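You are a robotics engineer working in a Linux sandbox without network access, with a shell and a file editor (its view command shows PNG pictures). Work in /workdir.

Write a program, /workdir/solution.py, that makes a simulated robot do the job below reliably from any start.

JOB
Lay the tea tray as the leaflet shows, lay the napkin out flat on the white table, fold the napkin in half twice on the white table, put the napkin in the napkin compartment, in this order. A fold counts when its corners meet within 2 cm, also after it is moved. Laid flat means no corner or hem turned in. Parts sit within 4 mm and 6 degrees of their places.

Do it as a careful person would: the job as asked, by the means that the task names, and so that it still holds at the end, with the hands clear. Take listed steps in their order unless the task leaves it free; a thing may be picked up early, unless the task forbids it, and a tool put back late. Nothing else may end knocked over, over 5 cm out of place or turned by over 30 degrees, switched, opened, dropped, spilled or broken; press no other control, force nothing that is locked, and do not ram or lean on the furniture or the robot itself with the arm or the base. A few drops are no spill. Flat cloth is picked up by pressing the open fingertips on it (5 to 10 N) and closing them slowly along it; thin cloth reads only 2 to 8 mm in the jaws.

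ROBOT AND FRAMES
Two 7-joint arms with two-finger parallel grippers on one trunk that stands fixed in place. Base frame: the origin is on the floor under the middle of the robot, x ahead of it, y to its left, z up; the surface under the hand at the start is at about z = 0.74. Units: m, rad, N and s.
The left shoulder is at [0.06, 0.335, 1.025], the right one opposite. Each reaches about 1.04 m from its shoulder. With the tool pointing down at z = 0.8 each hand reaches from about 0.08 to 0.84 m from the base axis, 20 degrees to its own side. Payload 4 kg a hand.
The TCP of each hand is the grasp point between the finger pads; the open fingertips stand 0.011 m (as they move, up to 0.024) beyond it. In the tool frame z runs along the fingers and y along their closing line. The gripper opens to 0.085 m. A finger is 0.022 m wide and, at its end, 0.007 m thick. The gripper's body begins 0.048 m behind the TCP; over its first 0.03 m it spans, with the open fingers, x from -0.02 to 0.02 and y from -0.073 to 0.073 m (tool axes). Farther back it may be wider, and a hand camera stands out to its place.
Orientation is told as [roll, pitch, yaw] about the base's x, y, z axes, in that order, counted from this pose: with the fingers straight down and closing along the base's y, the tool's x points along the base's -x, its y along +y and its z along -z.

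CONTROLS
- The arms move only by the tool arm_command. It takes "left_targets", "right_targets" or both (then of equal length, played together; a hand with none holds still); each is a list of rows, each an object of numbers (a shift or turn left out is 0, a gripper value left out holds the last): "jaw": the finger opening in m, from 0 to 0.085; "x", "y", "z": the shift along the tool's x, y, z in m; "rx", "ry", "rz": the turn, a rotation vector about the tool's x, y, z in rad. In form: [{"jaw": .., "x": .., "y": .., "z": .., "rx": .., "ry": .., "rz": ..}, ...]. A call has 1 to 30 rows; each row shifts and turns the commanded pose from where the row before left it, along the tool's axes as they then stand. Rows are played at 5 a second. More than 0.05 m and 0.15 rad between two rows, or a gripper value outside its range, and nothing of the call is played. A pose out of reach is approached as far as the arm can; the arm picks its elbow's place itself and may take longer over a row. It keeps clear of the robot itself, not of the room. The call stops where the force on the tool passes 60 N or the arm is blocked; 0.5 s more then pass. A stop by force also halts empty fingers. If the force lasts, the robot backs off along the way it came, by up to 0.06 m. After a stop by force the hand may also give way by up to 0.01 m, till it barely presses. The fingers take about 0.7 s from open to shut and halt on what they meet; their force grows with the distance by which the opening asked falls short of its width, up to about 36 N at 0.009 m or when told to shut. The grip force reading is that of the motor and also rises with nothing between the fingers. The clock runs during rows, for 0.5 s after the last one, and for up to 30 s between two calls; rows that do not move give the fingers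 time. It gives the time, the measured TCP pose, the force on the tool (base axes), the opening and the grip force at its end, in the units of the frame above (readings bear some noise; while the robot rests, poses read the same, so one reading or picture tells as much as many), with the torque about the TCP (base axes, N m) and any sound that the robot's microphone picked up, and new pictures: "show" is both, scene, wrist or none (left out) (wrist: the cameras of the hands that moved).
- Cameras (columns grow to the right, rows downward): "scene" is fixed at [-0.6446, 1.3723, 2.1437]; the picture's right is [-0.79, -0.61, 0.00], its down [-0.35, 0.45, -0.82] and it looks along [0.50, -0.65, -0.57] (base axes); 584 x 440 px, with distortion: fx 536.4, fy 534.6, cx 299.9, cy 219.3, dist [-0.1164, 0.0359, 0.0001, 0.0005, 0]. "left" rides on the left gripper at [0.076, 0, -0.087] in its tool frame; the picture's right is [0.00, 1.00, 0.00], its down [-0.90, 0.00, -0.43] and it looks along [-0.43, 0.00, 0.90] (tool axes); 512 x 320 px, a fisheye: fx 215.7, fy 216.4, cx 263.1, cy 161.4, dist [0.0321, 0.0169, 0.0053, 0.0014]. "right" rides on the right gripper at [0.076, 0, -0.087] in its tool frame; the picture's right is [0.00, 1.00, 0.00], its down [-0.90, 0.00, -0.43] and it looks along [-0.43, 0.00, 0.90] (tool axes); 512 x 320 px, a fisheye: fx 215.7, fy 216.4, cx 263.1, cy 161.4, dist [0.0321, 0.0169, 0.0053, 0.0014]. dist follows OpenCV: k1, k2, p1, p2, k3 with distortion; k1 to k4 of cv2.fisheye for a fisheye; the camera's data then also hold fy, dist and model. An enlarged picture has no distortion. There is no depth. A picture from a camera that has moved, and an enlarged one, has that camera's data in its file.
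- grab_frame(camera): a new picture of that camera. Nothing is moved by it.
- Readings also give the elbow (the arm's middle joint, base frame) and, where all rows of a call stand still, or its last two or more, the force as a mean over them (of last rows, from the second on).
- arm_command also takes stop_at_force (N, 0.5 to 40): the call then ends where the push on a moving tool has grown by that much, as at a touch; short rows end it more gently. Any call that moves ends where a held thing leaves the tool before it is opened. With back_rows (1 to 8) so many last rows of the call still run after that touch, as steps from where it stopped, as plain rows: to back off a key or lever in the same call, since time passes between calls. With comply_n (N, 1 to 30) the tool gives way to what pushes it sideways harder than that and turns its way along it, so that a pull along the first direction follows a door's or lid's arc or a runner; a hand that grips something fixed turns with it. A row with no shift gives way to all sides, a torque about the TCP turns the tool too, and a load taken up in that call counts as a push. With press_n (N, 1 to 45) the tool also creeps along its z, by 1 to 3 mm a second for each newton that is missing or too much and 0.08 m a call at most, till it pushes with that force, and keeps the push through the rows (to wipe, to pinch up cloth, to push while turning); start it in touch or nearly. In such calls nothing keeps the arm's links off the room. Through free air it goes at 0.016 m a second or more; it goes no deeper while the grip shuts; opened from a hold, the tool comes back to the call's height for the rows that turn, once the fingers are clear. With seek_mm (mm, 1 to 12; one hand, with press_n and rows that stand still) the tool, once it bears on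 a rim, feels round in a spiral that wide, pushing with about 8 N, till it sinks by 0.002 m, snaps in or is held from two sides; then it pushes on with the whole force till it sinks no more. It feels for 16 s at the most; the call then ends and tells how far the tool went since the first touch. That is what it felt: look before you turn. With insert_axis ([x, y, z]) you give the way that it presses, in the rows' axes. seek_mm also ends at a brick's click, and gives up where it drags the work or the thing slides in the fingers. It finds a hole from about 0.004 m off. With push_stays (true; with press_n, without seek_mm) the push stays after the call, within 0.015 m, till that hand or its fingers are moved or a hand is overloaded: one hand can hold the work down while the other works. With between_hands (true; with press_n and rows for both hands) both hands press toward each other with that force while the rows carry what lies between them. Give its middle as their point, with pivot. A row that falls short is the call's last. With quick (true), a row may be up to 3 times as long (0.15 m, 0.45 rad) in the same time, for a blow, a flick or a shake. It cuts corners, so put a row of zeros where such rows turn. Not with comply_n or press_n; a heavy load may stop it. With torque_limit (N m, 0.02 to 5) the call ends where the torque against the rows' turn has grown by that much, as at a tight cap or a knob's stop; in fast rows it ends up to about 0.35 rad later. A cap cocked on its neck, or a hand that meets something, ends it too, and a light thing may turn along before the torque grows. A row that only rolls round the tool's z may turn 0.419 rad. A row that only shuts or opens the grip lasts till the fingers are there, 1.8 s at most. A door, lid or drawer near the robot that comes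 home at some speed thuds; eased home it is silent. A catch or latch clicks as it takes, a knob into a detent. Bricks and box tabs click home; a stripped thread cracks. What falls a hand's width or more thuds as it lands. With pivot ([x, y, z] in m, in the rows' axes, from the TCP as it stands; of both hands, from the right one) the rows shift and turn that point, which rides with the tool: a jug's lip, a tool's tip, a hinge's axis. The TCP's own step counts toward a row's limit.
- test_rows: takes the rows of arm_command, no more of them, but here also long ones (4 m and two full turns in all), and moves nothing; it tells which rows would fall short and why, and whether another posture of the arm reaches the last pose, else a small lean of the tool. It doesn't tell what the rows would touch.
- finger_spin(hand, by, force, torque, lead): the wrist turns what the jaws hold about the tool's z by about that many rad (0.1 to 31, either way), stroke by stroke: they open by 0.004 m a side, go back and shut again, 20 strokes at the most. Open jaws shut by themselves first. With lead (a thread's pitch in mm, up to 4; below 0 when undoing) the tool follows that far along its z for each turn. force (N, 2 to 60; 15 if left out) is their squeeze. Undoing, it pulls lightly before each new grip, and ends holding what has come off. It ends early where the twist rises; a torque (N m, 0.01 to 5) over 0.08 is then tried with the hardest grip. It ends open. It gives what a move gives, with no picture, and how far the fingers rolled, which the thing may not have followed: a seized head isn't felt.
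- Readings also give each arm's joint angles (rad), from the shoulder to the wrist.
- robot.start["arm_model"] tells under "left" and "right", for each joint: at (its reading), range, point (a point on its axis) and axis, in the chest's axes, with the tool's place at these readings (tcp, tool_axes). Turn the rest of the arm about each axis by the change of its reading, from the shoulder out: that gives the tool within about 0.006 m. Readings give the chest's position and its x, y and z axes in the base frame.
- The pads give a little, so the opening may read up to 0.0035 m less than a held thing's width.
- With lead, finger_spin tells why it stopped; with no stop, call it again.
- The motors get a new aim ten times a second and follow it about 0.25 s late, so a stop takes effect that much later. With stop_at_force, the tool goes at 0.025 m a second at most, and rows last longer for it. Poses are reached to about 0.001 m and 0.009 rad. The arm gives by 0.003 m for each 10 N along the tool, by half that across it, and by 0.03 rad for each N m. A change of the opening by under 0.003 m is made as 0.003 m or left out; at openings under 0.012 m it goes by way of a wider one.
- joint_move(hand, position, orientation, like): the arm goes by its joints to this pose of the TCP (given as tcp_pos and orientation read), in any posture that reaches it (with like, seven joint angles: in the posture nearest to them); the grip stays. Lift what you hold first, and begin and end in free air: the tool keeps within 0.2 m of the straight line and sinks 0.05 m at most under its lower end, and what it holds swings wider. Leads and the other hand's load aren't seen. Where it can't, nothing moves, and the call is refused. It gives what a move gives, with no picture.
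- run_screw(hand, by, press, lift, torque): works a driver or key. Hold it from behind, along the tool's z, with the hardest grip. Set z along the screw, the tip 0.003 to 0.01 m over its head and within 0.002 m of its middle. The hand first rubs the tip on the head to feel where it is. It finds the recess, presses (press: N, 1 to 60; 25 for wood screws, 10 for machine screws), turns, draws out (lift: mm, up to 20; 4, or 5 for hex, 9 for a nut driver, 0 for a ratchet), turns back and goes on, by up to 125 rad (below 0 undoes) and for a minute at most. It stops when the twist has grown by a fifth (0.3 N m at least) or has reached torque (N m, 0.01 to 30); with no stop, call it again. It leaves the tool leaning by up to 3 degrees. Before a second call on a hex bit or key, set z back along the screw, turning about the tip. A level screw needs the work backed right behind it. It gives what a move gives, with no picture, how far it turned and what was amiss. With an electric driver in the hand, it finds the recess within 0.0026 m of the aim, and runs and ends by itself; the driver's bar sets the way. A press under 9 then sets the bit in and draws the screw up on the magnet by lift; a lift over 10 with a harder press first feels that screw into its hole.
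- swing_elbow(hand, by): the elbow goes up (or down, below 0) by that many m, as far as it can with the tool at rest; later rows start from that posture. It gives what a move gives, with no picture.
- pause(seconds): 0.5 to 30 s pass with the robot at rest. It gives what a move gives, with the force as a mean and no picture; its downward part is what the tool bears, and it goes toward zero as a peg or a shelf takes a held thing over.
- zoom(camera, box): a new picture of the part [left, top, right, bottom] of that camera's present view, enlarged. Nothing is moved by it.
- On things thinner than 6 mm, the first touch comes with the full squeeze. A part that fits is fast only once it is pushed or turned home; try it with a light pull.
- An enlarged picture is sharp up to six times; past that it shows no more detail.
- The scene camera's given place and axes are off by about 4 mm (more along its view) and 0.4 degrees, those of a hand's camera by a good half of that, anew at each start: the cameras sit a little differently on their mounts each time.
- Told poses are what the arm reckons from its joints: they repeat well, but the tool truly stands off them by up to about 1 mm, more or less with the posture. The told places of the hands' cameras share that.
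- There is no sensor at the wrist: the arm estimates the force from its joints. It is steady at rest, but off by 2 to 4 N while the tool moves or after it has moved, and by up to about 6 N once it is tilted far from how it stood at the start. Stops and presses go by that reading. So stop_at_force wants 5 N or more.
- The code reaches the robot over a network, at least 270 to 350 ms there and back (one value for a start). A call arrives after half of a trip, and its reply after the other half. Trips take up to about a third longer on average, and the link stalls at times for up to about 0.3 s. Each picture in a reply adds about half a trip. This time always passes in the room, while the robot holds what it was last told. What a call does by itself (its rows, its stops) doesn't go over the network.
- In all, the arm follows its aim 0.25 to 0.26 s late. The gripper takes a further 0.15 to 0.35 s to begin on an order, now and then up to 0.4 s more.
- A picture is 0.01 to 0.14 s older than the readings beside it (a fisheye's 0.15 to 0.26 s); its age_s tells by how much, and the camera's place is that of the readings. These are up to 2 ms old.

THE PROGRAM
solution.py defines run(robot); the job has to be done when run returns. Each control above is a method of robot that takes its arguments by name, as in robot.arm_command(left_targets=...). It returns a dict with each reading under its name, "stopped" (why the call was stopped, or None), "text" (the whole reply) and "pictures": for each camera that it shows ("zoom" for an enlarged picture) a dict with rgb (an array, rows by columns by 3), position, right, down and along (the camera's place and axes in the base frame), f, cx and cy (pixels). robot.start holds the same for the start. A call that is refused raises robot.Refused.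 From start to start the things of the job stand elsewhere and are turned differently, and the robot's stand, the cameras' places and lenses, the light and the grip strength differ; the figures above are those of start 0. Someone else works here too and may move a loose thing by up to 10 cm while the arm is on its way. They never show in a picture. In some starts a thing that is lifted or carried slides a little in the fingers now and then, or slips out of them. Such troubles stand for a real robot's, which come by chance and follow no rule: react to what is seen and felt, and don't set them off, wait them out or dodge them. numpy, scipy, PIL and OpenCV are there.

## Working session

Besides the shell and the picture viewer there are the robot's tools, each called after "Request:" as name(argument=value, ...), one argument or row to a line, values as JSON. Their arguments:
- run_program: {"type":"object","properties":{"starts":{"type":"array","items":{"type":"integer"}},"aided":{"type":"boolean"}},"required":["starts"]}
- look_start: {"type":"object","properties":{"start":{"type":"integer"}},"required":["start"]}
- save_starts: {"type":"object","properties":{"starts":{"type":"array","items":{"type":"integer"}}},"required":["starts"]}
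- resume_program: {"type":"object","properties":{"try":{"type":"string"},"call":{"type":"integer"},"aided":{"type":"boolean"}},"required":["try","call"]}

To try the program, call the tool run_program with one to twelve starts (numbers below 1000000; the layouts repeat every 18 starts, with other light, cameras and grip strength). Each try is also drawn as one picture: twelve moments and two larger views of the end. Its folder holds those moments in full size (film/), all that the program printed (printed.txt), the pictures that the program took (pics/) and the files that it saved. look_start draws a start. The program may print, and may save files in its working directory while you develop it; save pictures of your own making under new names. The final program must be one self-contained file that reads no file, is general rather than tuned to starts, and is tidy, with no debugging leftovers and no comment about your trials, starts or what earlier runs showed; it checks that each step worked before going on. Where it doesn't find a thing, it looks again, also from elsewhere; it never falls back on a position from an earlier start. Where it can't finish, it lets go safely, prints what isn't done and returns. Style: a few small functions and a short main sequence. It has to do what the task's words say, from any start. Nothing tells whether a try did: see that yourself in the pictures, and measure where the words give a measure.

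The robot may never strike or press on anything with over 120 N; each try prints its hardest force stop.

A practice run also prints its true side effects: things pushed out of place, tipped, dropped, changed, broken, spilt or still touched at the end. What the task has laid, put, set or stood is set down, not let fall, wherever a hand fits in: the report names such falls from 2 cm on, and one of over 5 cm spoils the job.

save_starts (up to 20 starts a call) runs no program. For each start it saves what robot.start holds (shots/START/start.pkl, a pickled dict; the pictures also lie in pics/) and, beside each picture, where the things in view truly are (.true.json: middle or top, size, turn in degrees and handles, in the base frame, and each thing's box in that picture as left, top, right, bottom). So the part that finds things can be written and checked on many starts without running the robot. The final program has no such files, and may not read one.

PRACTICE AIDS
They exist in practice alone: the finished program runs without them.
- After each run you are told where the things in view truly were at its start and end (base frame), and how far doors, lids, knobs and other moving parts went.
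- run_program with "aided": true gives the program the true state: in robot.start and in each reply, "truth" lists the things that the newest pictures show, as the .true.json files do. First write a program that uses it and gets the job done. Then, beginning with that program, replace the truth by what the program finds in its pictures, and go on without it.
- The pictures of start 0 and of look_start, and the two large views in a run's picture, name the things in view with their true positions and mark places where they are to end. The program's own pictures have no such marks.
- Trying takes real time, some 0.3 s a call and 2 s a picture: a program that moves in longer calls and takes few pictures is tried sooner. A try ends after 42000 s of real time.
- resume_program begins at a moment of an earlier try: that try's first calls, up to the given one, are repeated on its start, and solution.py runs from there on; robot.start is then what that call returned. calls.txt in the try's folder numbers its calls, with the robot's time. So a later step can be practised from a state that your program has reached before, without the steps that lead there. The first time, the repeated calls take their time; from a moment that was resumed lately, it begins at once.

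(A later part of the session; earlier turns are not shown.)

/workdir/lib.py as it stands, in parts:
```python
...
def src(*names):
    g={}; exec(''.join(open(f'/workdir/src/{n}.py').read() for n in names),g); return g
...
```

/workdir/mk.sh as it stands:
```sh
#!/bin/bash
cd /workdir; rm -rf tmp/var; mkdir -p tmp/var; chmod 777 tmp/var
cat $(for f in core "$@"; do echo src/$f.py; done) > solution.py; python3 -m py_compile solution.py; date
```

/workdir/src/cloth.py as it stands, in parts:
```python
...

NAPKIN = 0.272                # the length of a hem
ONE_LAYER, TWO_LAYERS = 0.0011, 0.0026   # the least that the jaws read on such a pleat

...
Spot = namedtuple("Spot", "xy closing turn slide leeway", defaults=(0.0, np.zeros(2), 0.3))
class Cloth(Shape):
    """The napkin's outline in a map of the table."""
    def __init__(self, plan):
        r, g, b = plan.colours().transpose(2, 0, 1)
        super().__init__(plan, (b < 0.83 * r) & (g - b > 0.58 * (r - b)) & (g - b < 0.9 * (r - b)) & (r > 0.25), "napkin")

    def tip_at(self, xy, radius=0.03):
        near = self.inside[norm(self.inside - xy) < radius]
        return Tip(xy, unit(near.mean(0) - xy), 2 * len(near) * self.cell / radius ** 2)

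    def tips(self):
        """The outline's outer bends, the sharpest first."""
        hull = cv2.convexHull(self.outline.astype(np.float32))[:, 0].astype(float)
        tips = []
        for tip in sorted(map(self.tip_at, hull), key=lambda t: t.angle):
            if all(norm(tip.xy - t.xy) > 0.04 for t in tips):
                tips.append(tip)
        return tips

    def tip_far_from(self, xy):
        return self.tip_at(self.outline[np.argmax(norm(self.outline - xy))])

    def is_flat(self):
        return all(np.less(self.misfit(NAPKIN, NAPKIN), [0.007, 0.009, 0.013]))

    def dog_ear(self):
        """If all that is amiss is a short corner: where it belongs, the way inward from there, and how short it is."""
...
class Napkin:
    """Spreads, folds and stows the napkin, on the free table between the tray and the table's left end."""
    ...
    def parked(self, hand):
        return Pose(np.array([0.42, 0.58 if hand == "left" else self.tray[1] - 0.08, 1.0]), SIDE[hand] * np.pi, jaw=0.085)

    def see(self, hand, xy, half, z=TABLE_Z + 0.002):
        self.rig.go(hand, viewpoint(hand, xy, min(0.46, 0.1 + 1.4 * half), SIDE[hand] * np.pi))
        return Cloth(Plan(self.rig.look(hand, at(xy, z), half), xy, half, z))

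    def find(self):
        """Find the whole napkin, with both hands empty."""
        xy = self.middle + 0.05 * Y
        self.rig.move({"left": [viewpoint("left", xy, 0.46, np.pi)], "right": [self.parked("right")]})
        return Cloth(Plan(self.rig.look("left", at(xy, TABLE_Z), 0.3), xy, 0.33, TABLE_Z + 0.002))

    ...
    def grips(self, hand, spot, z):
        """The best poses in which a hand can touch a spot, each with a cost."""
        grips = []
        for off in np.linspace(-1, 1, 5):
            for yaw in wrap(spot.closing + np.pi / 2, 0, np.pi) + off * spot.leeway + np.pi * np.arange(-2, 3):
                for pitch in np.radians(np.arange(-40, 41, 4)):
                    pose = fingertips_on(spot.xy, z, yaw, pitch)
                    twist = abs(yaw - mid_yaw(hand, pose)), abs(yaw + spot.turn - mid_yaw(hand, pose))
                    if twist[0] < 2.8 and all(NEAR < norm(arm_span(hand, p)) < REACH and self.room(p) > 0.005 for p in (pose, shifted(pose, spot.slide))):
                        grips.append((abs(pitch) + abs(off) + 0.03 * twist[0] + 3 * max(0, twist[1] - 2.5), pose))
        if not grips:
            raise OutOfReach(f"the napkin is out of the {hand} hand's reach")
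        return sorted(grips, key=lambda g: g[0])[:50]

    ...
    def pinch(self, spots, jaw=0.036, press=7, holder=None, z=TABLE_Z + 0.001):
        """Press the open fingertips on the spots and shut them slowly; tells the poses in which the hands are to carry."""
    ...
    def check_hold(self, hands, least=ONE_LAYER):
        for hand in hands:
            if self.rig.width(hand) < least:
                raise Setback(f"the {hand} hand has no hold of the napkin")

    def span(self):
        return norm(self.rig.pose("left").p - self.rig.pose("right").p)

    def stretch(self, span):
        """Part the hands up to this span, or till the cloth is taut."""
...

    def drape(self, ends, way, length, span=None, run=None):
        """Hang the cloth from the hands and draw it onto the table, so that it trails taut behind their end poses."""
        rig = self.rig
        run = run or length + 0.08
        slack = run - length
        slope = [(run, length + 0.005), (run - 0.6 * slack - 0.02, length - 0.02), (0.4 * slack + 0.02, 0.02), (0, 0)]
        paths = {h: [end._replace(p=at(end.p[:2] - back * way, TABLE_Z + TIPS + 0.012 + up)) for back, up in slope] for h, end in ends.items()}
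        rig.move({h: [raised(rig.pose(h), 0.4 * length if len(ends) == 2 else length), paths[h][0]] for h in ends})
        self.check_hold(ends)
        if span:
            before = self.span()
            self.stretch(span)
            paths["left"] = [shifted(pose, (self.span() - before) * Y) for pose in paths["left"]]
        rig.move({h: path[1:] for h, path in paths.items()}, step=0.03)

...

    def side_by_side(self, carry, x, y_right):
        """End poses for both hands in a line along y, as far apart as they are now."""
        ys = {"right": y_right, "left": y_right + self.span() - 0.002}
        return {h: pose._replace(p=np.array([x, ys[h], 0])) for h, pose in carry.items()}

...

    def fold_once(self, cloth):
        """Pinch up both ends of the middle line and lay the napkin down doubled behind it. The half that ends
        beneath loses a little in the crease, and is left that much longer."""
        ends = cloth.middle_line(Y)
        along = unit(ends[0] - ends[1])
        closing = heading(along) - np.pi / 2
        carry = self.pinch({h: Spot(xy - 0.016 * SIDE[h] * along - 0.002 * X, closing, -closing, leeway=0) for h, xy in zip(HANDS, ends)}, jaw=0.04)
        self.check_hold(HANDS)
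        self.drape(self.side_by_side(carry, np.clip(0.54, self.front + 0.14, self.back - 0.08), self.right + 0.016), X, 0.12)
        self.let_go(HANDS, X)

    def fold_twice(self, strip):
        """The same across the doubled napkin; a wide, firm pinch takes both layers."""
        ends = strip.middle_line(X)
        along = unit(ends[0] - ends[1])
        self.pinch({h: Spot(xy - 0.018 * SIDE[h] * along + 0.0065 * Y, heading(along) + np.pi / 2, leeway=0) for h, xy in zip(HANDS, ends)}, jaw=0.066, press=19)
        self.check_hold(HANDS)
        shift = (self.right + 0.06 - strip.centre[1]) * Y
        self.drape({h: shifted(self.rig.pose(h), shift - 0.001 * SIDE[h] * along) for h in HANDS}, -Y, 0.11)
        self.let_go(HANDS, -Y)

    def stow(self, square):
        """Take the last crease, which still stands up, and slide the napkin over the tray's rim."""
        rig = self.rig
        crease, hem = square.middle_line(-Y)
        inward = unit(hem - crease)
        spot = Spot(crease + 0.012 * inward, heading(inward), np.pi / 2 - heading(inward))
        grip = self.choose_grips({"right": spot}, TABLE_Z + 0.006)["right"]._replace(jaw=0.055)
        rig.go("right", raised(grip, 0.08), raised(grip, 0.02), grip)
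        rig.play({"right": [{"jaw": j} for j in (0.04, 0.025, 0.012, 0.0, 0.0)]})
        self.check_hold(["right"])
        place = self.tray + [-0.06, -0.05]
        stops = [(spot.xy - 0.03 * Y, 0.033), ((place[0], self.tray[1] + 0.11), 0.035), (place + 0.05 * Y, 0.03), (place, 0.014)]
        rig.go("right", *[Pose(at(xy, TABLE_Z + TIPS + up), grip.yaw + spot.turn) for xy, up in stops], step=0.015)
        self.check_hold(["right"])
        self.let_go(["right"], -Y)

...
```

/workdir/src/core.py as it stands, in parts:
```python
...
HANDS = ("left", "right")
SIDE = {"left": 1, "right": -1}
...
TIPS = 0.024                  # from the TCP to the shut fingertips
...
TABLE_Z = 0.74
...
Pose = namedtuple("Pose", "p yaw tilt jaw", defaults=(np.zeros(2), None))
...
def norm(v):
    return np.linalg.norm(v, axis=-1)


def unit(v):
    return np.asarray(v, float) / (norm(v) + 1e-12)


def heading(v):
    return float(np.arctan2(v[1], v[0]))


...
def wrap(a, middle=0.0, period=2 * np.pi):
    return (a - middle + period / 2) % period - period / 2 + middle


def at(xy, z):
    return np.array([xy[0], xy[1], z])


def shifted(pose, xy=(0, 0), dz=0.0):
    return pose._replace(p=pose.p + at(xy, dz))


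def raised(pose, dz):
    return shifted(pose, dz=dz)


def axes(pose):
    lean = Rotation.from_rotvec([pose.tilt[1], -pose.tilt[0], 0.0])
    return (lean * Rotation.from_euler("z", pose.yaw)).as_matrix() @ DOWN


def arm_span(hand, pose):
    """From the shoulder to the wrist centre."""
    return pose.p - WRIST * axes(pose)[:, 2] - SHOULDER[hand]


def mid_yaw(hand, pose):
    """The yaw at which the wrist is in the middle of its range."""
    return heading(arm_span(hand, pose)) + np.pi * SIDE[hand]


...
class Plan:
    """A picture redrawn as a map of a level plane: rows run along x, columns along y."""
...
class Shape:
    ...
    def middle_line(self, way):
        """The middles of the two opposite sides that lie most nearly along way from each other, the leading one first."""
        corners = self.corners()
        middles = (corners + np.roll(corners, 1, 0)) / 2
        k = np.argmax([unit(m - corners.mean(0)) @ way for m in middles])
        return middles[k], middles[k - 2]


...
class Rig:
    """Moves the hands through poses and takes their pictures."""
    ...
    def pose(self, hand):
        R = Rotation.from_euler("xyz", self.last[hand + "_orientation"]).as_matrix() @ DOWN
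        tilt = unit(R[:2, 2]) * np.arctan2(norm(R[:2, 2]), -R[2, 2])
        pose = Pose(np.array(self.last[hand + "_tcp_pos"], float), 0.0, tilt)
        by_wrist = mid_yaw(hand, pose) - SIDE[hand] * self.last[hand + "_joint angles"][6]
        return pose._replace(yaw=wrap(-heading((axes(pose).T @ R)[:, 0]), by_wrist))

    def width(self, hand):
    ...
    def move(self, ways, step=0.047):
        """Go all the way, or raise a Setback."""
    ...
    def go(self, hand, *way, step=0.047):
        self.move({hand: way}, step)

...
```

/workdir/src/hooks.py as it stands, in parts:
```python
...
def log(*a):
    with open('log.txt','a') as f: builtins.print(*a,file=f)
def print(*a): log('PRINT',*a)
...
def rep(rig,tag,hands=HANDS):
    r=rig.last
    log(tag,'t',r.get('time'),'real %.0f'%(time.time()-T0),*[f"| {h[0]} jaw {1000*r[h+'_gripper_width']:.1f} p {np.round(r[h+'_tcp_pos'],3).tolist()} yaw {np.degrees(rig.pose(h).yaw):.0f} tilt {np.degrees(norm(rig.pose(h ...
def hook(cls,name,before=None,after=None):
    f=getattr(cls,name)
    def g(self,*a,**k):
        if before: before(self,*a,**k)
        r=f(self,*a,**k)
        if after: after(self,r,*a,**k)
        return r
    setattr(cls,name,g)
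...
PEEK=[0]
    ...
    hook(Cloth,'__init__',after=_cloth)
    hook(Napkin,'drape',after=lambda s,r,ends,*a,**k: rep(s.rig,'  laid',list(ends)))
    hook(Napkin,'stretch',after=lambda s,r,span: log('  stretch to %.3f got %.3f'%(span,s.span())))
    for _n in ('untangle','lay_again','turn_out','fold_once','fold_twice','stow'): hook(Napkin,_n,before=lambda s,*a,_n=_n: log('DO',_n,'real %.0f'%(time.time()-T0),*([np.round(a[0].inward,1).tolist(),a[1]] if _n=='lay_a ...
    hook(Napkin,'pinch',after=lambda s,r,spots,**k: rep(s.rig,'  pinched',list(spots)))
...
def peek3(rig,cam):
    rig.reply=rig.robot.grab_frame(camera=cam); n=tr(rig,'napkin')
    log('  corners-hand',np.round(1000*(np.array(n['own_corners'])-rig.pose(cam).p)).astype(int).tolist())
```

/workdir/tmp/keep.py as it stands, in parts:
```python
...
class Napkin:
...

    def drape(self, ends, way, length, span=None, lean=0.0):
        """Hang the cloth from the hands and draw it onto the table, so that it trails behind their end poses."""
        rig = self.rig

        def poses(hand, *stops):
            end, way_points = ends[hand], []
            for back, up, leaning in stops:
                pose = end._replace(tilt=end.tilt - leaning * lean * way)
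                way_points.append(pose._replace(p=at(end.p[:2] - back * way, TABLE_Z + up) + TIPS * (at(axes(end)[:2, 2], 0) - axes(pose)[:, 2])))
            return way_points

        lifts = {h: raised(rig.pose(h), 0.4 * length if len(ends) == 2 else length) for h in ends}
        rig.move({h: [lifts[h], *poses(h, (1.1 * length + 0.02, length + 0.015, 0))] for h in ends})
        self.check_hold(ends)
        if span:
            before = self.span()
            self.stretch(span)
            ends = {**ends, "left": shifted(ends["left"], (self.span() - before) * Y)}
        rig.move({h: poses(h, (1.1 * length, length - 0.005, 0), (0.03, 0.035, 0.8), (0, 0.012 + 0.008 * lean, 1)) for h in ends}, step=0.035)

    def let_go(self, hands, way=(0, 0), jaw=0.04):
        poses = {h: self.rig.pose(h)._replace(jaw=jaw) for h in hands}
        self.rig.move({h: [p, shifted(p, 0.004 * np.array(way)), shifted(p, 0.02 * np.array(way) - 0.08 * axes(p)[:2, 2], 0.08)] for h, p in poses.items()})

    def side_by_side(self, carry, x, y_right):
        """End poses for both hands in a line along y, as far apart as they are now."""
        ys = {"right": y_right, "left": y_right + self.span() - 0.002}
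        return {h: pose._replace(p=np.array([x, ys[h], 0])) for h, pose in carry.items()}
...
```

View /workdir/tmp/a.png

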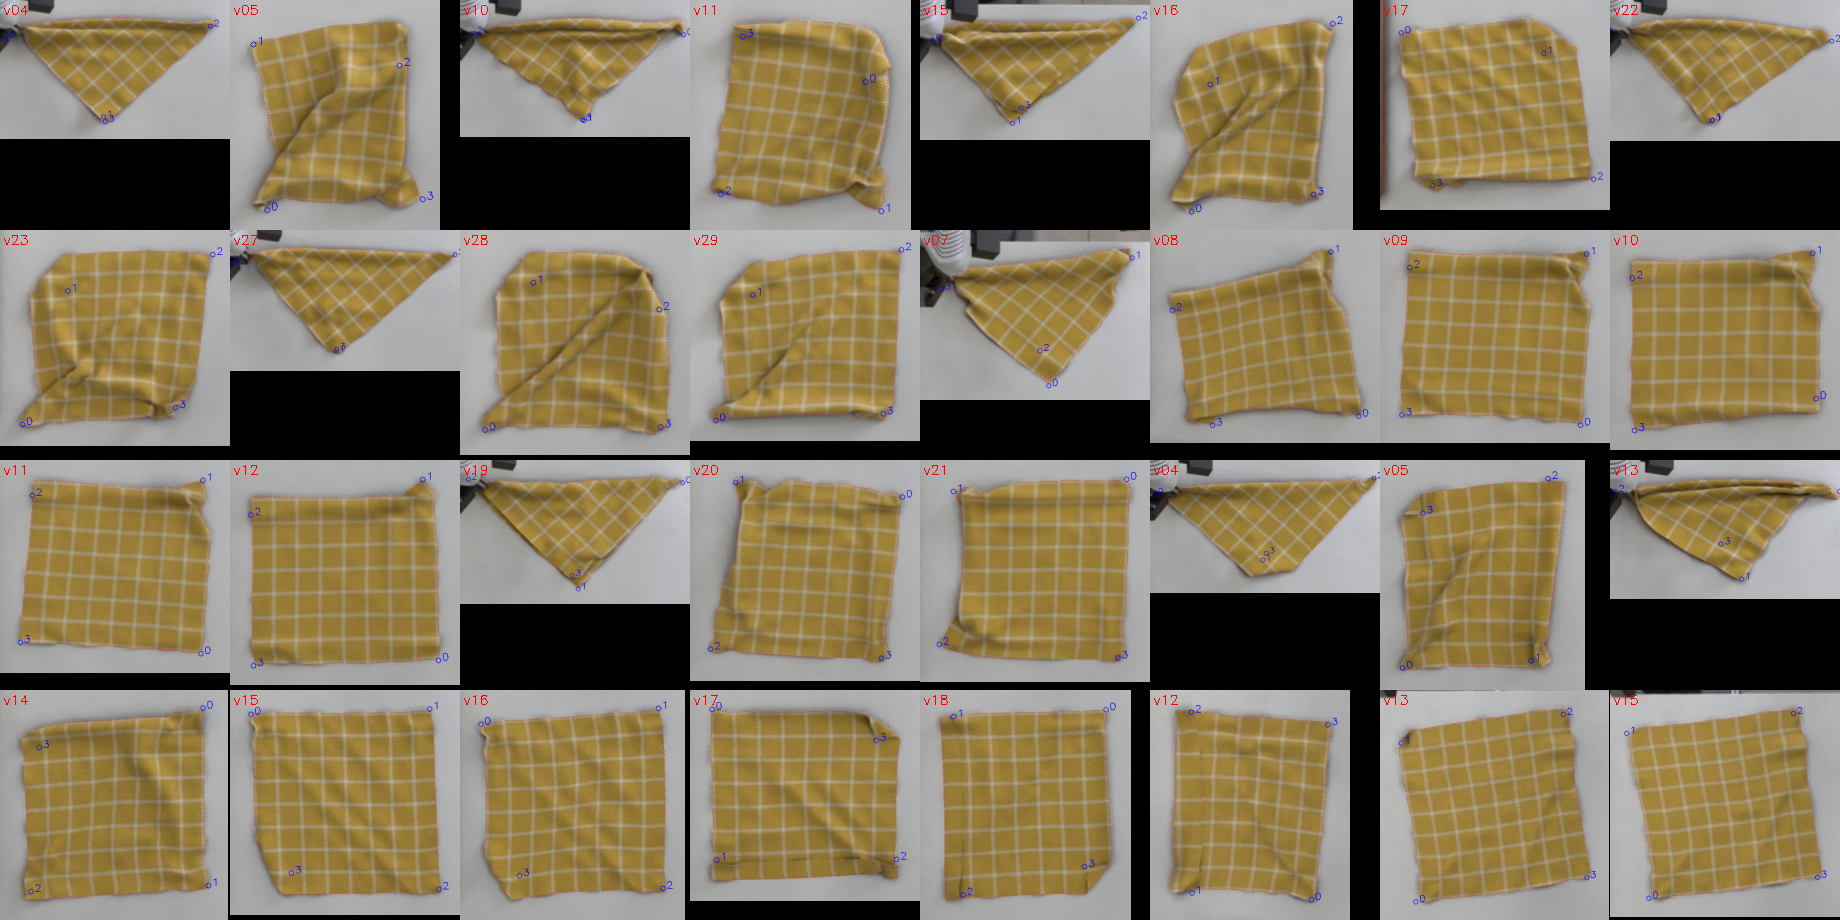

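```bash
cd /workdir; ls runs | tail -14; for r in 036 037 038; do for d in runs/${r}_*; do echo == $d; cut -c1-220 $d/log.txt | head -24; done; done; cat src/e17.py
```

```text
035_start15
035_start2
035_start9
036_start7
037_start7
038_start7
039_start0
039_start1
039_start2
039_start3
039_start4
039_start5
039_start6
039_start7
== runs/036_start7
VIEW 0 area 1.00 sides [277, 272, 265, 272] misfit [17, 12] (('open 0.96', [[0.628, 0.104, 0.749], [0.634, 0.373, 0.742], [0.361, 0.386, 0.745], [0.388, 0.138, 0.747]]), 0.749)
gaps [17.  3.  0.  2.]
ironed t 119.0 real 761 | l jaw 0.0 p [0.53, 0.277, 0.837] yaw 135 tilt 0 F [-1, 1, -1] | r jaw 0.0 p [0.349, 0.103, 0.841] yaw -45 tilt 0 F [0, 0, -1]
VIEW 1 area 0.91 sides [260, 244, 262, 270] misfit [6, 15] (('open 0.87', [[0.607, 0.096, 0.747], [0.634, 0.366, 0.741], [0.362, 0.372, 0.745], [0.391, 0.131, 0.756]]), 0.759)
gaps [6. 0. 6. 5.]
ironed t 137.0 real 866 | l jaw 0.0 p [0.539, 0.289, 0.837] yaw 135 tilt 0 F [-2, 1, -1] | r jaw 0.0 p [0.361, 0.111, 0.838] yaw -45 tilt 0 F [0, -1, -2]
VIEW 2 area 0.96 sides [270, 265, 265, 265] misfit [14, 10] (('open 0.92', [[0.601, 0.09, 0.748], [0.611, 0.359, 0.741], [0.34, 0.347, 0.746], [0.362, 0.1, 0.748]]), 0.754)
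gaps [ 1. 14.  4.  4.]
ironed t 156.3 real 961 | l jaw 0.0 p [0.505, 0.254, 0.837] yaw 136 tilt 0 F [0, 1, -2] | r jaw 0.0 p [0.332, 0.074, 0.839] yaw -45 tilt 0 F [1, 0, -1]
VIEW 3 area 0.96 sides [268, 261, 266, 271] misfit [15, 11] (('open 0.92', [[0.558, 0.046, 0.749], [0.583, 0.313, 0.741], [0.312, 0.315, 0.746], [0.321, 0.063, 0.746]]), 0.754)
== runs/037_start7
VIEW 0 area 1.00 sides [277, 272, 265, 272] misfit [17, 12] (('open 0.96', [[0.628, 0.104, 0.749], [0.634, 0.373, 0.742], [0.361, 0.386, 0.745], [0.388, 0.138, 0.747]]), 0.749)
gaps [17.  3.  0.  2.]
  brushed t 116.2 real 39 | l jaw 0.0 p [0.495, 0.242, 0.765] yaw 178 tilt 4 F [-3, 2, 9] | r jaw 0.0 p [0.348, 0.101, 0.768] yaw -45 tilt 4 F [0, 0, 1]
VIEW 1 area 1.00 sides [278, 271, 265, 271] misfit [13, 7] (('open 0.97', [[0.628, 0.104, 0.749], [0.634, 0.373, 0.742], [0.362, 0.386, 0.745], [0.377, 0.127, 0.764]]), 0.764)
gaps [13.  3.  0.  2.]
  brushed t 132.4 real 86 | l jaw 0.0 p [0.491, 0.235, 0.766] yaw 177 tilt 3 F [0, 0, 8] | r jaw 0.0 p [0.348, 0.1, 0.768] yaw -45 tilt 4 F [0, 0, 1]
VIEW 2 area 1.00 sides [277, 272, 265, 272] misfit [14, 9] (('open 0.97', [[0.628, 0.104, 0.749], [0.634, 0.373, 0.742], [0.362, 0.386, 0.745], [0.377, 0.127, 0.764]]), 0.764)
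== runs/038_start7
VIEW 0 area 1.00 sides [277, 272, 265, 272] misfit [17, 12] (('open 0.96', [[0.628, 0.104, 0.749], [0.634, 0.373, 0.742], [0.361, 0.386, 0.745], [0.388, 0.138, 0.747]]), 0.749)
  peek over flap ('open 0.97', [[0.628, 0.104, 0.749], [0.634, 0.373, 0.742], [0.362, 0.386, 0.745], [0.358, 0.111, 0.748]]) 0.749
  peek pressed ('open 0.97', [[0.628, 0.104, 0.749], [0.634, 0.373, 0.742], [0.362, 0.386, 0.745], [0.359, 0.109, 0.74]]) 0.749
pressed t 122.0 real 88 | l jaw 0.0 p [0.504, 0.246, 0.766] yaw 135 tilt 11 F [-1, 0, 8] | r jaw 0.0 p [0.364, 0.123, 0.767] yaw -46 tilt 16 F [-2, 0, 11]
  peek after ('open 0.97', [[0.628, 0.104, 0.749], [0.634, 0.373, 0.742], [0.362, 0.386, 0.745], [0.371, 0.122, 0.764]]) 0.764
  peek over flap ('open 0.96', [[0.619, 0.098, 0.747], [0.626, 0.371, 0.742], [0.354, 0.371, 0.745], [0.352, 0.104, 0.761]]) 0.761
  peek bent ('open 0.94', [[0.619, 0.098, 0.747], [0.626, 0.371, 0.742], [0.354, 0.37, 0.745], [0.361, 0.109, 0.756]]) 0.756
bent t 135.2 real 166 | l jaw 0.0 p [0.506, 0.247, 0.767] yaw 135 tilt 12 F [-2, 0, 9] | r jaw 10.7 p [0.374, 0.132, 0.767] yaw -46 tilt 16 F [-2, -1, 8]
  peek after ('open 0.97', [[0.619, 0.098, 0.747], [0.624, 0.37, 0.742], [0.353, 0.37, 0.745], [0.356, 0.106, 0.757]]) 0.757
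VIEW 6 area 0.99 sides [272, 272, 266, 269] misfit [2, 8] (('open 0.97', [[0.619, 0.098, 0.747], [0.624, 0.37, 0.742], [0.353, 0.37, 0.745], [0.356, 0.106, 0.757]]), 0.757)
def run(robot):
    rig=Rig(robot); nap=Napkin(rig,np.array([0.505,-0.08]))
    cloth=nap.find(); cs=cloth.corners(); gaps=[norm(cloth.outline-c).min() for c in cs]
    corner=cs[np.argmax(gaps)]; inward=unit(cs.mean(0)-corner); g=max(gaps)+0.002
    hand,other='right','left'; start=0.06
    for k in range(2):
        grips=nap.touch({hand: Spot(corner+start*inward,heading(inward),leeway=0.01), other: Spot(corner+0.2*inward,heading(inward),leeway=1.5)},TABLE_Z+0.0035)
        rig.play({other:[STILL]*5},press_n=8,push_stays=True)
        G=grips[hand]
        if k==0:
            rig.attempt({hand:[G,shifted(G,-(start-0.011)*inward)]},step=0.008); peek(rig,'over flap',save=True,xy=corner+0.02*inward,half=0.05)
            rig.play({hand:[STILL]*25},press_n=12); peek(rig,'pressed'); rep(rig,'pressed')
        else:
            jaw=0.024
            G=raised(G,-1.5*jaw**2)._replace(jaw=jaw)
            rig.attempt({hand:[G,G,shifted(G,-(start-g)*inward)]},step=0.008); peek(rig,'over flap',save=True,xy=corner+0.02*inward,half=0.05)
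            give=axes(G)[:2,1]@inward*0.012/8
            rig.play({hand:[STILL]*5+[{'jaw':float(j),'y':float(give)} for j in np.linspace(jaw,0.012,5)[1:]]+[STILL]*3},press_n=7); peek(rig,'bent',save=True,xy=corner+0.02*inward,half=0.05); rep(rig,'bent')
        rig.attempt({h:[raised(rig.pose(h),0.08)] for h in HANDS}); peek(rig,'after',save=True,xy=corner+0.02*inward,half=0.05)
    nap.find()
```

```bash
cd /workdir
cat runs/039_start3/calls.txt | sed -n '60,101p' | cut -c1-110; ls runs/039_start3/pics | head -40
```

```text
60 172.0 s arm_command
61 175.9 s arm_command
62 178.4 s arm_command
63 184.7 s arm_command
64 187.8 s arm_command
65 189.9 s arm_command
66 193.8 s arm_command
67 194.2 s zoom
68 198.4 s arm_command
69 198.9 s zoom
70 203.0 s arm_command
71 203.4 s zoom
72 207.0 s arm_command
73 207.4 s zoom
74 210.9 s arm_command
75 211.4 s zoom
76 216.2 s arm_command
77 234.8 s arm_command
78 236.5 s arm_command
79 239.6 s arm_command
80 243.1 s arm_command
81 246.2 s arm_command
82 250.2 s arm_command
83 250.6 s zoom
84 257.6 s arm_command
85 268.5 s arm_command
86 270.3 s arm_command
87 270.6 s grab_frame
88 273.5 s arm_command
89 273.8 s grab_frame
90 277.5 s arm_command
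91 279.8 s arm_command
92 285.1 s arm_command
93 287.6 s arm_command
94 287.9 s zoom
95 290.8 s arm_command
96 294.1 s arm_command
97 311.6 s arm_command
98 317.0 s arm_command
99 319.5 s arm_command
100 321.1 s arm_command
101 321.6 s zoom
000_left.json
000_left.png
000_right.json
000_right.png
000_scene.json
000_scene.png
005_zoom.json
005_zoom.png
007_zoom.json
007_zoom.png
018_zoom.json
018_zoom.png
022_zoom.json
022_zoom.png
033_zoom.json
033_zoom.png
035_zoom.json
035_zoom.png
048_zoom.json
048_zoom.png
057_zoom.json
057_zoom.png
076_zoom.json
076_zoom.png
091_zoom.json
091_zoom.png
094_zoom.json
094_zoom.png
096_zoom.json
096_zoom.png
098_zoom.json
098_zoom.png
101_zoom.json
101_zoom.png
111_zoom.json
111_zoom.png
116_left.json
116_left.png
118_left.json
118_left.png
```

```bash
cd /workdir && cat lib.py | head -40; python3 - <<'E'
import cv2,json,numpy as np
exec(open('src/core.py').read())
def load(p):
    d=json.load(open(p+'.json')); d={k:(np.array(v) if isinstance(v,list) else v) for k,v in d.items()}
    d['rgb']=cv2.imread(p+'.png')[...,::-1].copy(); return d
p=load('runs/039_start3/pics/094_zoom'); print({k:v for k,v in p.items() if k!='rgb'})
pl=Plan(p,np.array([0.575,0.18]),0.16,0.742,res=0.0004)
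im=pl.rgb; g=im[...,0]
hp=g-cv2.GaussianBlur(g,(0,0),30)
out=np.hstack([np.clip(im[...,::-1],0,255),np.repeat(np.clip(128+12*cv2.GaussianBlur(hp,(0,0),1.5),0,255)[...,None],3,2)])
cv2.imwrite('tmp/a.png',out.astype(np.uint8))
E
```

```text
import json,glob,cv2,numpy as np,sys
def load(f):
    d=json.load(open(f[:-4]+'.json')); d={k:(np.array(v) if isinstance(v,list) else v) for k,v in d.items()}
    d['rgb']=np.ascontiguousarray(cv2.imread(f)[...,::-1]); return d
def src(*names):
    g={}; exec(''.join(open(f'/workdir/src/{n}.py').read() for n in names),g); return g
def truth(s):
    T={}
    for c in ('scene','left','right'):
        for t in json.load(open(f'/workdir/shots/{s}/pics/000_{c}.true.json'))['things']: T[t['name']]=t
    return T
{'position': array([0.5749, 0.1834, 1.0808]), 'right': array([1.    , 0.0017, 0.0019]), 'down': array([ 0.0011, -0.9627,  0.2706]), 'along': array([ 0.0023, -0.2706, -0.9627]), 'f': 350.5, 'cx': 258.8, 'cy': 380.0, 'age_s': 0.195}
```

View /workdir/tmp/a.png

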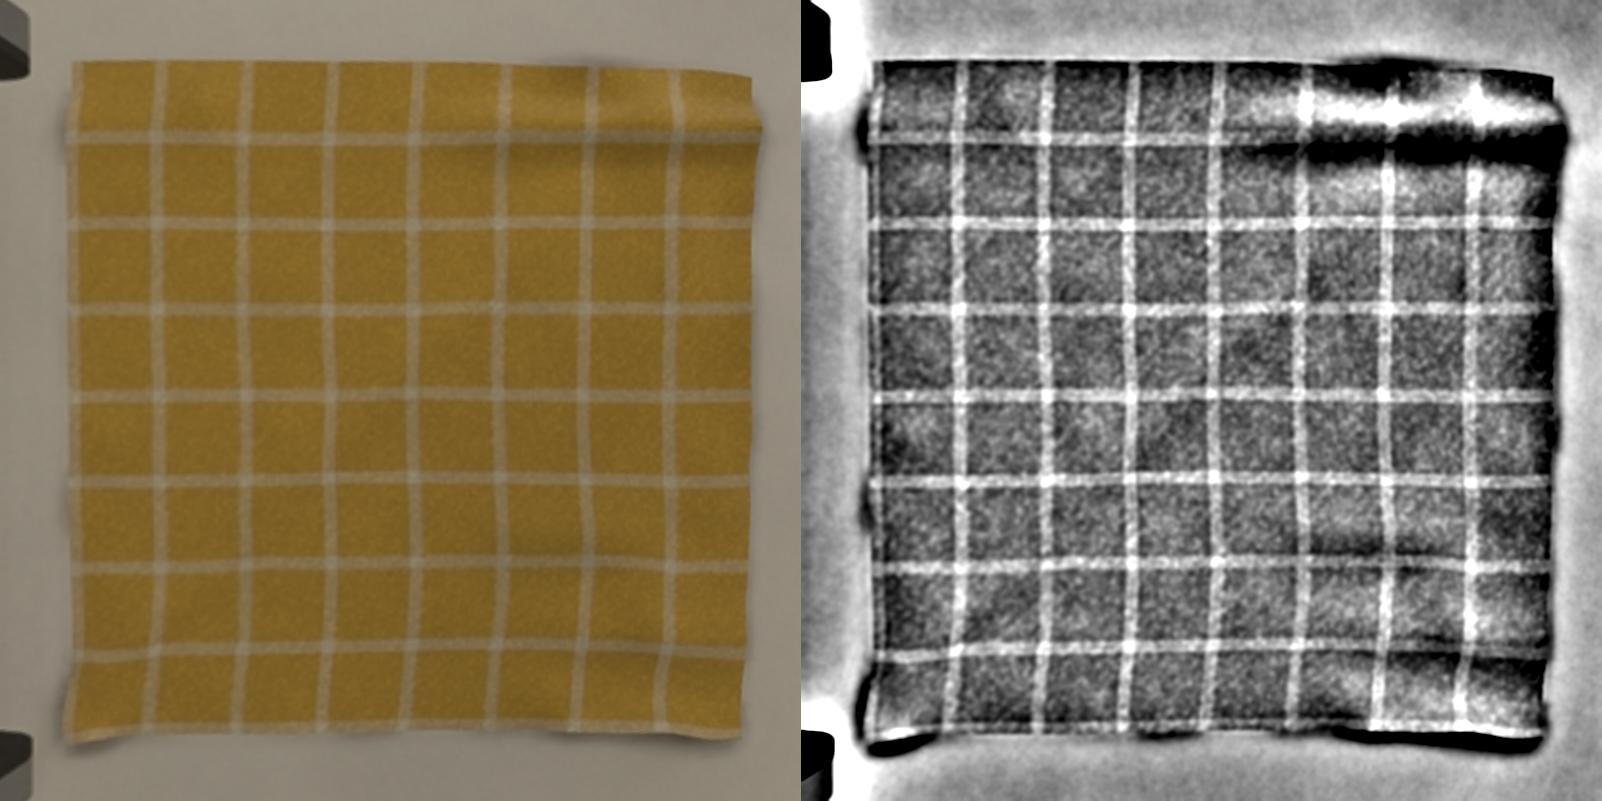

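```bash
cd /workdir && cp -r src src_ctx4 && python3 - <<'E'
import re
c=open('src/core.py').read()
c=c.replace('''def arm_span(hand, pose):''','''def posed(p, R, yaw):
    """The pose with these axes, its yaw counted near a given one."""
    pose = Pose(p, 0.0, unit(R[:2, 2]) * np.arctan2(norm(R[:2, 2]), -R[2, 2]))
    return pose._replace(yaw=wrap(-heading((axes(pose).T @ R)[:, 0]), yaw))


def leaned(pose, lean):
    """The pose turned about its shut fingertips, so that the fingers lean that much more."""
    R = Rotation.from_rotvec([lean[1], -lean[0], 0.0]).as_matrix() @ axes(pose)
    return posed(pose.p + TIPS * (axes(pose) - R)[:, 2], R, pose.yaw)._replace(jaw=pose.jaw)


def arm_span(hand, pose):''')
c=c.replace('''        tilt = unit(R[:2, 2]) * np.arctan2(norm(R[:2, 2]), -R[2, 2])
        pose = Pose(np.array(self.last[hand + "_tcp_pos"], float), 0.0, tilt)
        by_wrist = mid_yaw(hand, pose) - SIDE[hand] * self.last[hand + "_joint angles"][6]
        return pose._replace(yaw=wrap(-heading((axes(pose).T @ R)[:, 0]), by_wrist))
''','''        pose = posed(np.array(self.last[hand + "_tcp_pos"], float), R, 0.0)
        return pose._replace(yaw=wrap(pose.yaw, mid_yaw(hand, pose) - SIDE[hand] * self.last[hand + "_joint angles"][6]))
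''')
open('src/core.py','w').write(c)
c=open('src/cloth.py').read()
c=c.replace('''"napkin")

    def tip_at''','''"napkin")
        self.plan, self.whiteness = plan, b / (r + 1e-6)

    def middle_row(self, way, inset):
        """Two points on the thread that halves the napkin, just inside its edges and the one along way first.
        That thread runs beside the middle stripe, on the side of the longer half."""
        ends = self.middle_line(way)
        along = unit(ends[0] - ends[1])
        across = np.array([-along[1], along[0]])
        offsets, stripes, halves = np.linspace(-0.016, 0.016, 65), [], []
        for xy in (ends[0] - inset * along, ends[1] + inset * along):
            patch = xy + offsets[:, None, None] * across + offsets[16:-16, None] / 2 * along * 2.5
            cells = np.round((patch - self.plan.xy[0, 0]) / self.plan.res).astype(int).clip(0, len(self.whiteness) - 1)
            profile = np.convolve(np.median(self.whiteness[cells[..., 0], cells[..., 1]], 1), np.hanning(15), "same")
            stripes.append(xy + offsets[np.argmax(profile)] * across)
            reach = (self.inside[abs((self.inside - xy) @ along) < 0.005] - stripes[-1]) @ across
            halves.append([reach.max(), -reach.min()])
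        halves = np.max(halves, 0)
        shift = np.clip(halves.max() - NAPKIN / 2, -STRIPE / 2, STRIPE / 2) * np.sign(halves[0] - halves[1])
        return [xy + shift * across for xy in stripes]

    def tip_at''')
c=c.replace('''NAPKIN = 0.272                # the length of a hem
''','''NAPKIN = 0.274                # the length of a hem
STRIPE = 0.0048               # the width of the check's white stripes
''')
open('src/cloth.py','w').write(c)
E
cat > tmp/mid.py <<'E'
import sys; sys.path.insert(0,'/workdir')
from lib import *
g=src('core','cloth'); globals().update(g)
def last_before(run,t):
    return sorted(glob.glob(f'runs/{run}/pics/*_zoom.png'))[t]
for run,idx,way,inset in [('039_start1',16,Y,.016),('039_start2',22,Y,.016),('039_start3',13,Y,.016),('039_start5',19,Y,.016),('039_start0',14,Y,.016),('039_start1',17,X,.018),('039_start2',23,X,.018),('039_start3',14,X,.018),('039_start5',20,X,.018)]:
    f=last_before(run,idx); p=load(f)
    T=[t for t in json.load(open(f[:-4]+'.true.json'))['things'] if t['name']=='napkin'][0] if glob.glob(f[:-4]+'.true.json') else None
    c=p['position'][:2]
    cl=Cloth(Plan(p,c,0.33,0.742))
    e=cl.middle_line(way); m=cl.middle_row(way,inset); al=unit(e[0]-e[1]); ac=np.array([-al[1],al[0]])
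    print(run,f[-12:],'area %.2f'%(cl.area/NAPKIN**2),'shift from outline middle',[round(1000*float((q-r)@ac),1) for q,r in zip(m,e)],'across',ac.round(1),np.round(m,3).tolist())
E
python3 tmp/mid.py
```

```text
039_start1 136_zoom.png area 1.00 shift from outline middle [-2.2, 3.3] across [-1. -0.] [[0.574, 0.257], [0.575, 0.013]]
039_start2 161_zoom.png area 0.98 shift from outline middle [-0.3, 0.7] across [-1. -0.] [[0.565, 0.275], [0.572, 0.035]]
039_start3 101_zoom.png area 0.98 shift from outline middle [1.1, -1.4] across [-1.  0.] [[0.575, 0.304], [0.576, 0.064]]
039_start5 143_zoom.png area 0.97 shift from outline middle [3.6, 0.6] across [-1.  -0.1] [[0.4, 0.324], [0.433, 0.091]]
039_start0 151_zoom.png area 0.92 shift from outline middle [-1.4, 2.6] across [-1.  0.] [[0.47, 0.287], [0.459, 0.061]]
039_start1 146_zoom.png area 0.53 shift from outline middle [0.1, 3.1] across [0. 1.] [[0.57, 0.135], [0.467, 0.139]]
039_start2 170_zoom.png area 0.51 shift from outline middle [-0.9, -1.9] across [-0.  1.] [[0.541, 0.131], [0.44, 0.13]]
039_start3 111_zoom.png area 0.51 shift from outline middle [3.4, 0.9] across [0. 1.] [[0.575, 0.187], [0.475, 0.185]]
039_start5 152_zoom.png area 0.50 shift from outline middle [-2.4, -0.4] across [-0.  1.] [[0.522, 0.186], [0.42, 0.186]]
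```

```bash
cd /workdir && python3 - <<'E'
c=open('src/cloth.py').read()
a=c.index('    def drape(self'); b=c.index('    def side_by_side')
c=c[:a]+'''    def drape(self, ends, way, length, span=None, lean=0.0):
        """Hang the cloth from the hands and draw it onto the table, so that it trails taut behind their end poses.
        Fingers that lean back along it at the end leave its layers equally long."""
        rig = self.rig
        slope = [(length + 0.08, length + 0.005, 0), (length + 0.012, length - 0.02, 0), (0.052, 0.02, 0.8), (0, 0, 1)]
        paths = {h: [leaned(end._replace(p=at(end.p[:2] - back * way, TABLE_Z + TIPS + 0.012 + 0.01 * lean + up)), -part * lean * way) for back, up, part in slope]
                 for h, end in ends.items()}
        rig.move({h: [raised(rig.pose(h), 0.4 * length if len(ends) == 2 else length), paths[h][0]] for h in ends})
        self.check_hold(ends)
        if span:
            before = self.span()
            self.stretch(span)
            paths["left"] = [shifted(pose, (self.span() - before) * Y) for pose in paths["left"]]
        rig.move({h: path[1:] for h, path in paths.items()}, step=0.03)

    def let_go(self, hands, way=(0, 0), jaw=0.03):
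        """Open the fingers, the lower one staying where it is, and draw them off the cloth."""
        ways = {}
        for hand in hands:
            pose = self.rig.pose(hand)._replace(jaw=jaw)
            R = axes(pose)
            pose = pose._replace(p=pose.p + R[:, 1] * R[2, 1] * jaw / 2)
            clear = pose._replace(p=pose.p - 0.035 * R[:, 2] + at(0.008 * np.array(way), 0))
            ways[hand] = [pose, shifted(pose, 0.002 * np.array(way)), clear, raised(clear, 0.05)]
        self.rig.move(ways)

'''+c[b:]
a=c.index('    def fold_once(self'); b=c.index('    def stow(self')
c=c[:a]+'''    def fold_once(self, cloth):
        """Pinch up both ends of the middle thread and lay the napkin down doubled behind it."""
        ends = cloth.middle_row(Y, 0.016)
        closing = heading(ends[0] - ends[1]) - np.pi / 2
        carry = self.pinch({h: Spot(xy, closing, -closing, leeway=0) for h, xy in zip(HANDS, ends)}, jaw=0.04)
        self.check_hold(HANDS)
        self.drape(self.side_by_side(carry, np.clip(0.54, self.front + 0.14, self.back - 0.08), self.right + 0.016), X, 0.12)
        self.let_go(HANDS, X)

    def fold_twice(self, strip, lean=0.85, jaw=0.066, press=19, off=0.0, one=False):
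        """The same across the doubled napkin; a wide, firm pinch takes both layers."""
        ends = strip.middle_row(X, 0.018)
        along = unit(ends[0] - ends[1])
        spots = {"right": np.mean(ends, 0)} if one else dict(zip(HANDS, ends))
        self.pinch({h: Spot(xy + off * Y, heading(along) + np.pi / 2, leeway=0) for h, xy in spots.items()}, jaw=jaw, press=press)
        self.check_hold(spots)
        shift = (self.right + 0.09 - strip.centre[1]) * Y
        self.drape({h: shifted(self.rig.pose(h), shift - 0.001 * SIDE[h] * along) for h in spots}, -Y, 0.11, lean=lean)
        self.let_go(spots, -Y)

'''+c[b:]
c=c.replace("grips.append((abs(pitch) + abs(off)","grips.append((0.5 * abs(pitch) + pitch ** 2 + abs(off)")
open('src/cloth.py','w').write(c)
E
cat > src/f1.py <<'E'
def run(robot):
    rig=Rig(robot); rig.mount['left']=np.array([0.3,0.6,-1.9,-2.1,0.2,0])*1e-3
    nap=Napkin(rig,np.array([0.605,-0.13]))
    cloth=nap.find()
    PEEK[0]=1
    nap.fold_once(cloth)
    strip=nap.find()
    log('STRIP at call')
    nap.fold_twice(strip)
    PEEK[0]=0
    rig.go('right',nap.parked('right'))
    sq=nap.see('left',np.array([strip.centre[0],nap.right+0.15]),0.14)
E
python3 - <<'E'
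c=open('/workdir/src/hooks.py').read()
c=c.replace("    hook(Napkin,'drape',after=lambda s,r,ends,*a,**k: rep(s.rig,'  laid',list(ends)))","    hook(Napkin,'drape',after=lambda s,r,ends,*a,**k: (rep(s.rig,'  laid',list(ends)),PEEK[0] and peek3(s.rig,list(ends)[0])))")
c=c.replace("before=lambda s,*a,_n=_n: log('DO'","before=lambda s,*a,_n=_n,**k: log('DO'")
open('/workdir/src/hooks.py','w').write(c)
E
cat > lg.sh <<'E'
#!/bin/bash
# lg.sh NNN : compact log of runs
for d in /workdir/runs/$1_*; do echo "== $(basename $d)"; grep -v "${2:-XXXX}" $d/log.txt | sed -e 's/, /,/g; s/ F \[[-0-9,]*\]//g' | sed -E "s/\(\('(open [0-9.]+)',\[\[0.*/\1/" | cut -c1-${3:-200}; grep -A8 Traceback $d/printed.txt 2>/dev/null; done
E
chmod +x lg.sh; ./mk.sh cloth hooks f1; cat mock.py | head -60
```

```text
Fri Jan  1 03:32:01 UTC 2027
"""Kinematic stand-in: checks row limits, reach and joint ranges; replays one picture."""
import pickle,json,numpy as np,sys,glob,cv2
from scipy.spatial.transform import Rotation as Ro
DOWN=np.diag([-1.,1,-1])
class Mock:
    class Refused(Exception): pass
    def __init__(s,start):
        d=pickle.load(open(f'/workdir/shots/{start}/start.pkl','rb')); s.start=d; s.m=d['arm_model']
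        T={}
        for c in ('scene','left','right'):
            for t in json.load(open(f'/workdir/shots/{start}/pics/000_{c}.true.json'))['things']: T[t['name']]=t
        d['truth']=list(T.values()); s.q={h:np.array(s.m[h]['at']) for h in ('left','right')}; s.jaw={'left':.085,'right':.085}; s.t=0
    def fk(s,h,q):
        m=s.m[h]; R=np.eye(3); p=np.zeros(3); P=[];A=[]
        for i in range(7):
            a=np.array(m['axis'][i]); a=a/np.linalg.norm(a); o=np.array(m['point'][i])
            P.append(R@o+p); A.append(R@a)
            Q=Ro.from_rotvec(a*(q[i]-m['at'][i])).as_matrix(); p=p+R@(o-Q@o); R=R@Q
        z=np.array([0,0,1.025])
        return R@m['tcp']+p+z, Ro.from_matrix(R@np.array(m['tool_axes']).T).as_matrix(), np.array(P)+z, np.array(A)
    def ik(s,h,p,R,q):
        lo,hi=np.array(s.m[h]['range']).T
        for _ in range(40):
            c,S,P,A=s.fk(h,q); e=np.r_[p-c,0.3*Ro.from_matrix(R@S.T).as_rotvec()]
            if np.linalg.norm(e)<2e-4: break
            J=np.vstack([np.cross(A,c-P).T,0.3*A.T]); dq=J.T@np.linalg.solve(J@J.T+1e-4*np.eye(6),e)
            free=~(((q+dq)>hi)|((q+dq)<lo))
            if not free.all(): J=J*free; dq=J.T@np.linalg.solve(J@J.T+1e-4*np.eye(6),e)
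            q=np.clip(q+dq*min(1,0.3/abs(dq).max()),lo,hi)
        return q,np.linalg.norm(e)
    def reply(s,text=''):
        r={'stopped':None,'text':text,'time':round(s.t,1),'truth':s.start['truth'],'pictures':{}}
        for h in s.q:
            p,R,P,A=s.fk(h,s.q[h]); r[h+'_tcp_pos']=p.round(4).tolist(); r[h+'_orientation']=Ro.from_matrix(R@DOWN).as_euler('xyz').round(4).tolist()
            r[h+'_gripper_width']=max(s.jaw[h],0.003); r[h+'_joint angles']=s.q[h].round(2).tolist(); r[h+'_contact_force']=[0,0,0]; r[h+'_elbow']=P[3].round(3).tolist()
        return r
    def arm_command(s,left_targets=None,right_targets=None,**k):
        for h,rows in (('left',left_targets),('right',right_targets)):
            if not rows: continue
            assert len(rows)<=30; p,R=s.fk(h,s.q[h])[:2]
            for i,r in enumerate(rows):
                d=np.array([r.get(a,0) for a in 'xyz']); w=np.array([r.get('r'+a,0) for a in 'xyz']); f=3 if k.get('quick') else 1
                assert np.linalg.norm(d)<=.05*f and np.linalg.norm(w)<=.15*f,(d,w)
                p=p+R@d; R=R@Ro.from_rotvec(w).as_matrix(); s.jaw[h]=r.get('jaw',s.jaw[h])
                s.q[h],e=s.ik(h,p,R,s.q[h])
                lo,hi=np.array(s.m[h]['range']).T
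                if e>2e-3 or ((s.q[h]>hi-.01)|(s.q[h]<lo+.01)).any(): print('MOCK limit t=%.0f'%s.t,h,'row',i,p.round(3),round(e,3),s.q[h].round(2))
        if k.get('press_n'): pass
        s.t+=len(left_targets or right_targets)*.2+.9
        return s.reply()
    def joint_move(s,hand,position,orientation,like=None):
        s.q[hand],e=s.ik(hand,np.array(position),Ro.from_euler('xyz',orientation).as_matrix()@DOWN,np.array(like)); s.t+=3
        return s.reply()
    def swing_elbow(s,hand,by): return s.reply()
    def pause(s,seconds): return s.reply()
    def grab_frame(s,camera): return s.reply()
    def zoom(s,camera,box):
        r=s.reply(); p,R=s.fk(camera,s.q[camera])[:2]; o=p+R@[0.076,0,-0.087]
        im=np.full((512,512,3),170,np.uint8); k=int(0.07/(o[2]-0.74)*300)
        cv2.fillPoly(im,[np.array([[256-k,256],[256,256-k],[256+k,256],[256,256+k]])],(150,110,30))
```

Request:
resume_program(
  try="039_start3",
  call=74,
  aided=true,
)

```text
start 3: the program crashed; ended at 280 s after 23 calls; force stops 0; side effects: none; picture: runs/040_start3/film.png
truly, at the start (base frame, m): coaster middle [0.467, -0.528, 0.748], turned -74.0 degrees; teacup middle [0.689, -0.342, 0.773], turned -92.0 degrees; teacup cover middle [0.527, -0.423, 0.753], turned 123.0 degrees; sugar pot middle [0.817, -0.382, 0.761], turned -69.0 degrees; sugar pot lid middle [0.581, -0.314, 0.753], turned 122.0 degrees; creamer middle [0.686, -0.474, 0.766], turned -137.0 degrees; napkin middle [0.533, 0.193, 0.757], its own corners [[0.596, 0.203, 0.741], [0.561, 0.266, 0.755], [0.448, 0.284, 0.744], [0.58, 0.165, 0.741]], 22% lying open; white table top [0.745, 0.07, 0.74], turned 90.0 degrees; napkin compartment top [0.545, -0.13, 0.746], turned -90.0 degrees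; tea tray middle [0.605, -0.13, 0.749], turned -90.0 degrees
truly, at the end (base frame, m): coaster middle [0.467, -0.528, 0.748], turned -74.0 degrees; teacup middle [0.689, -0.342, 0.773], turned -92.0 degrees; teacup cover middle [0.527, -0.423, 0.753], turned 123.0 degrees; sugar pot middle [0.817, -0.382, 0.761], turned -69.0 degrees; sugar pot lid middle [0.581, -0.314, 0.753], turned 122.0 degrees; creamer middle [0.686, -0.474, 0.766], turned -137.0 degrees; napkin middle [0.523, 0.179, 0.747], its own corners [[0.47, 0.255, 0.741], [0.467, 0.249, 0.745], [0.458, 0.244, 0.746], [0.458, 0.231, 0.741]], 26% lying open; white table top [0.745, 0.07, 0.74], turned 90.0 degrees; napkin compartment top [0.545, -0.13, 0.746], turned -90.0 degrees; tea tray middle [0.605, -0.13, 0.749], turned -90.0 degrees; leaflet middle [0.894, -0.096, 0.873], turned -88.0 degrees
Traceback (most recent call last):
  File "solution.py", line 791, in run
    rig.go('right',nap.parked('right'))
    ~~~~~~^^^^^^^^^^^^^^^^^^^^^^^^^^^^^
  File "solution.py", line 286, in go
    self.move({hand: way}, step)
    ~~~~~~~~~^^^^^^^^^^^^^^^^^^^
  File "solution.py", line 283, in move
    raise Setback(f"the {hand} hand did not get to its place")
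<run_path>.Setback: the right hand did not get to its place
```

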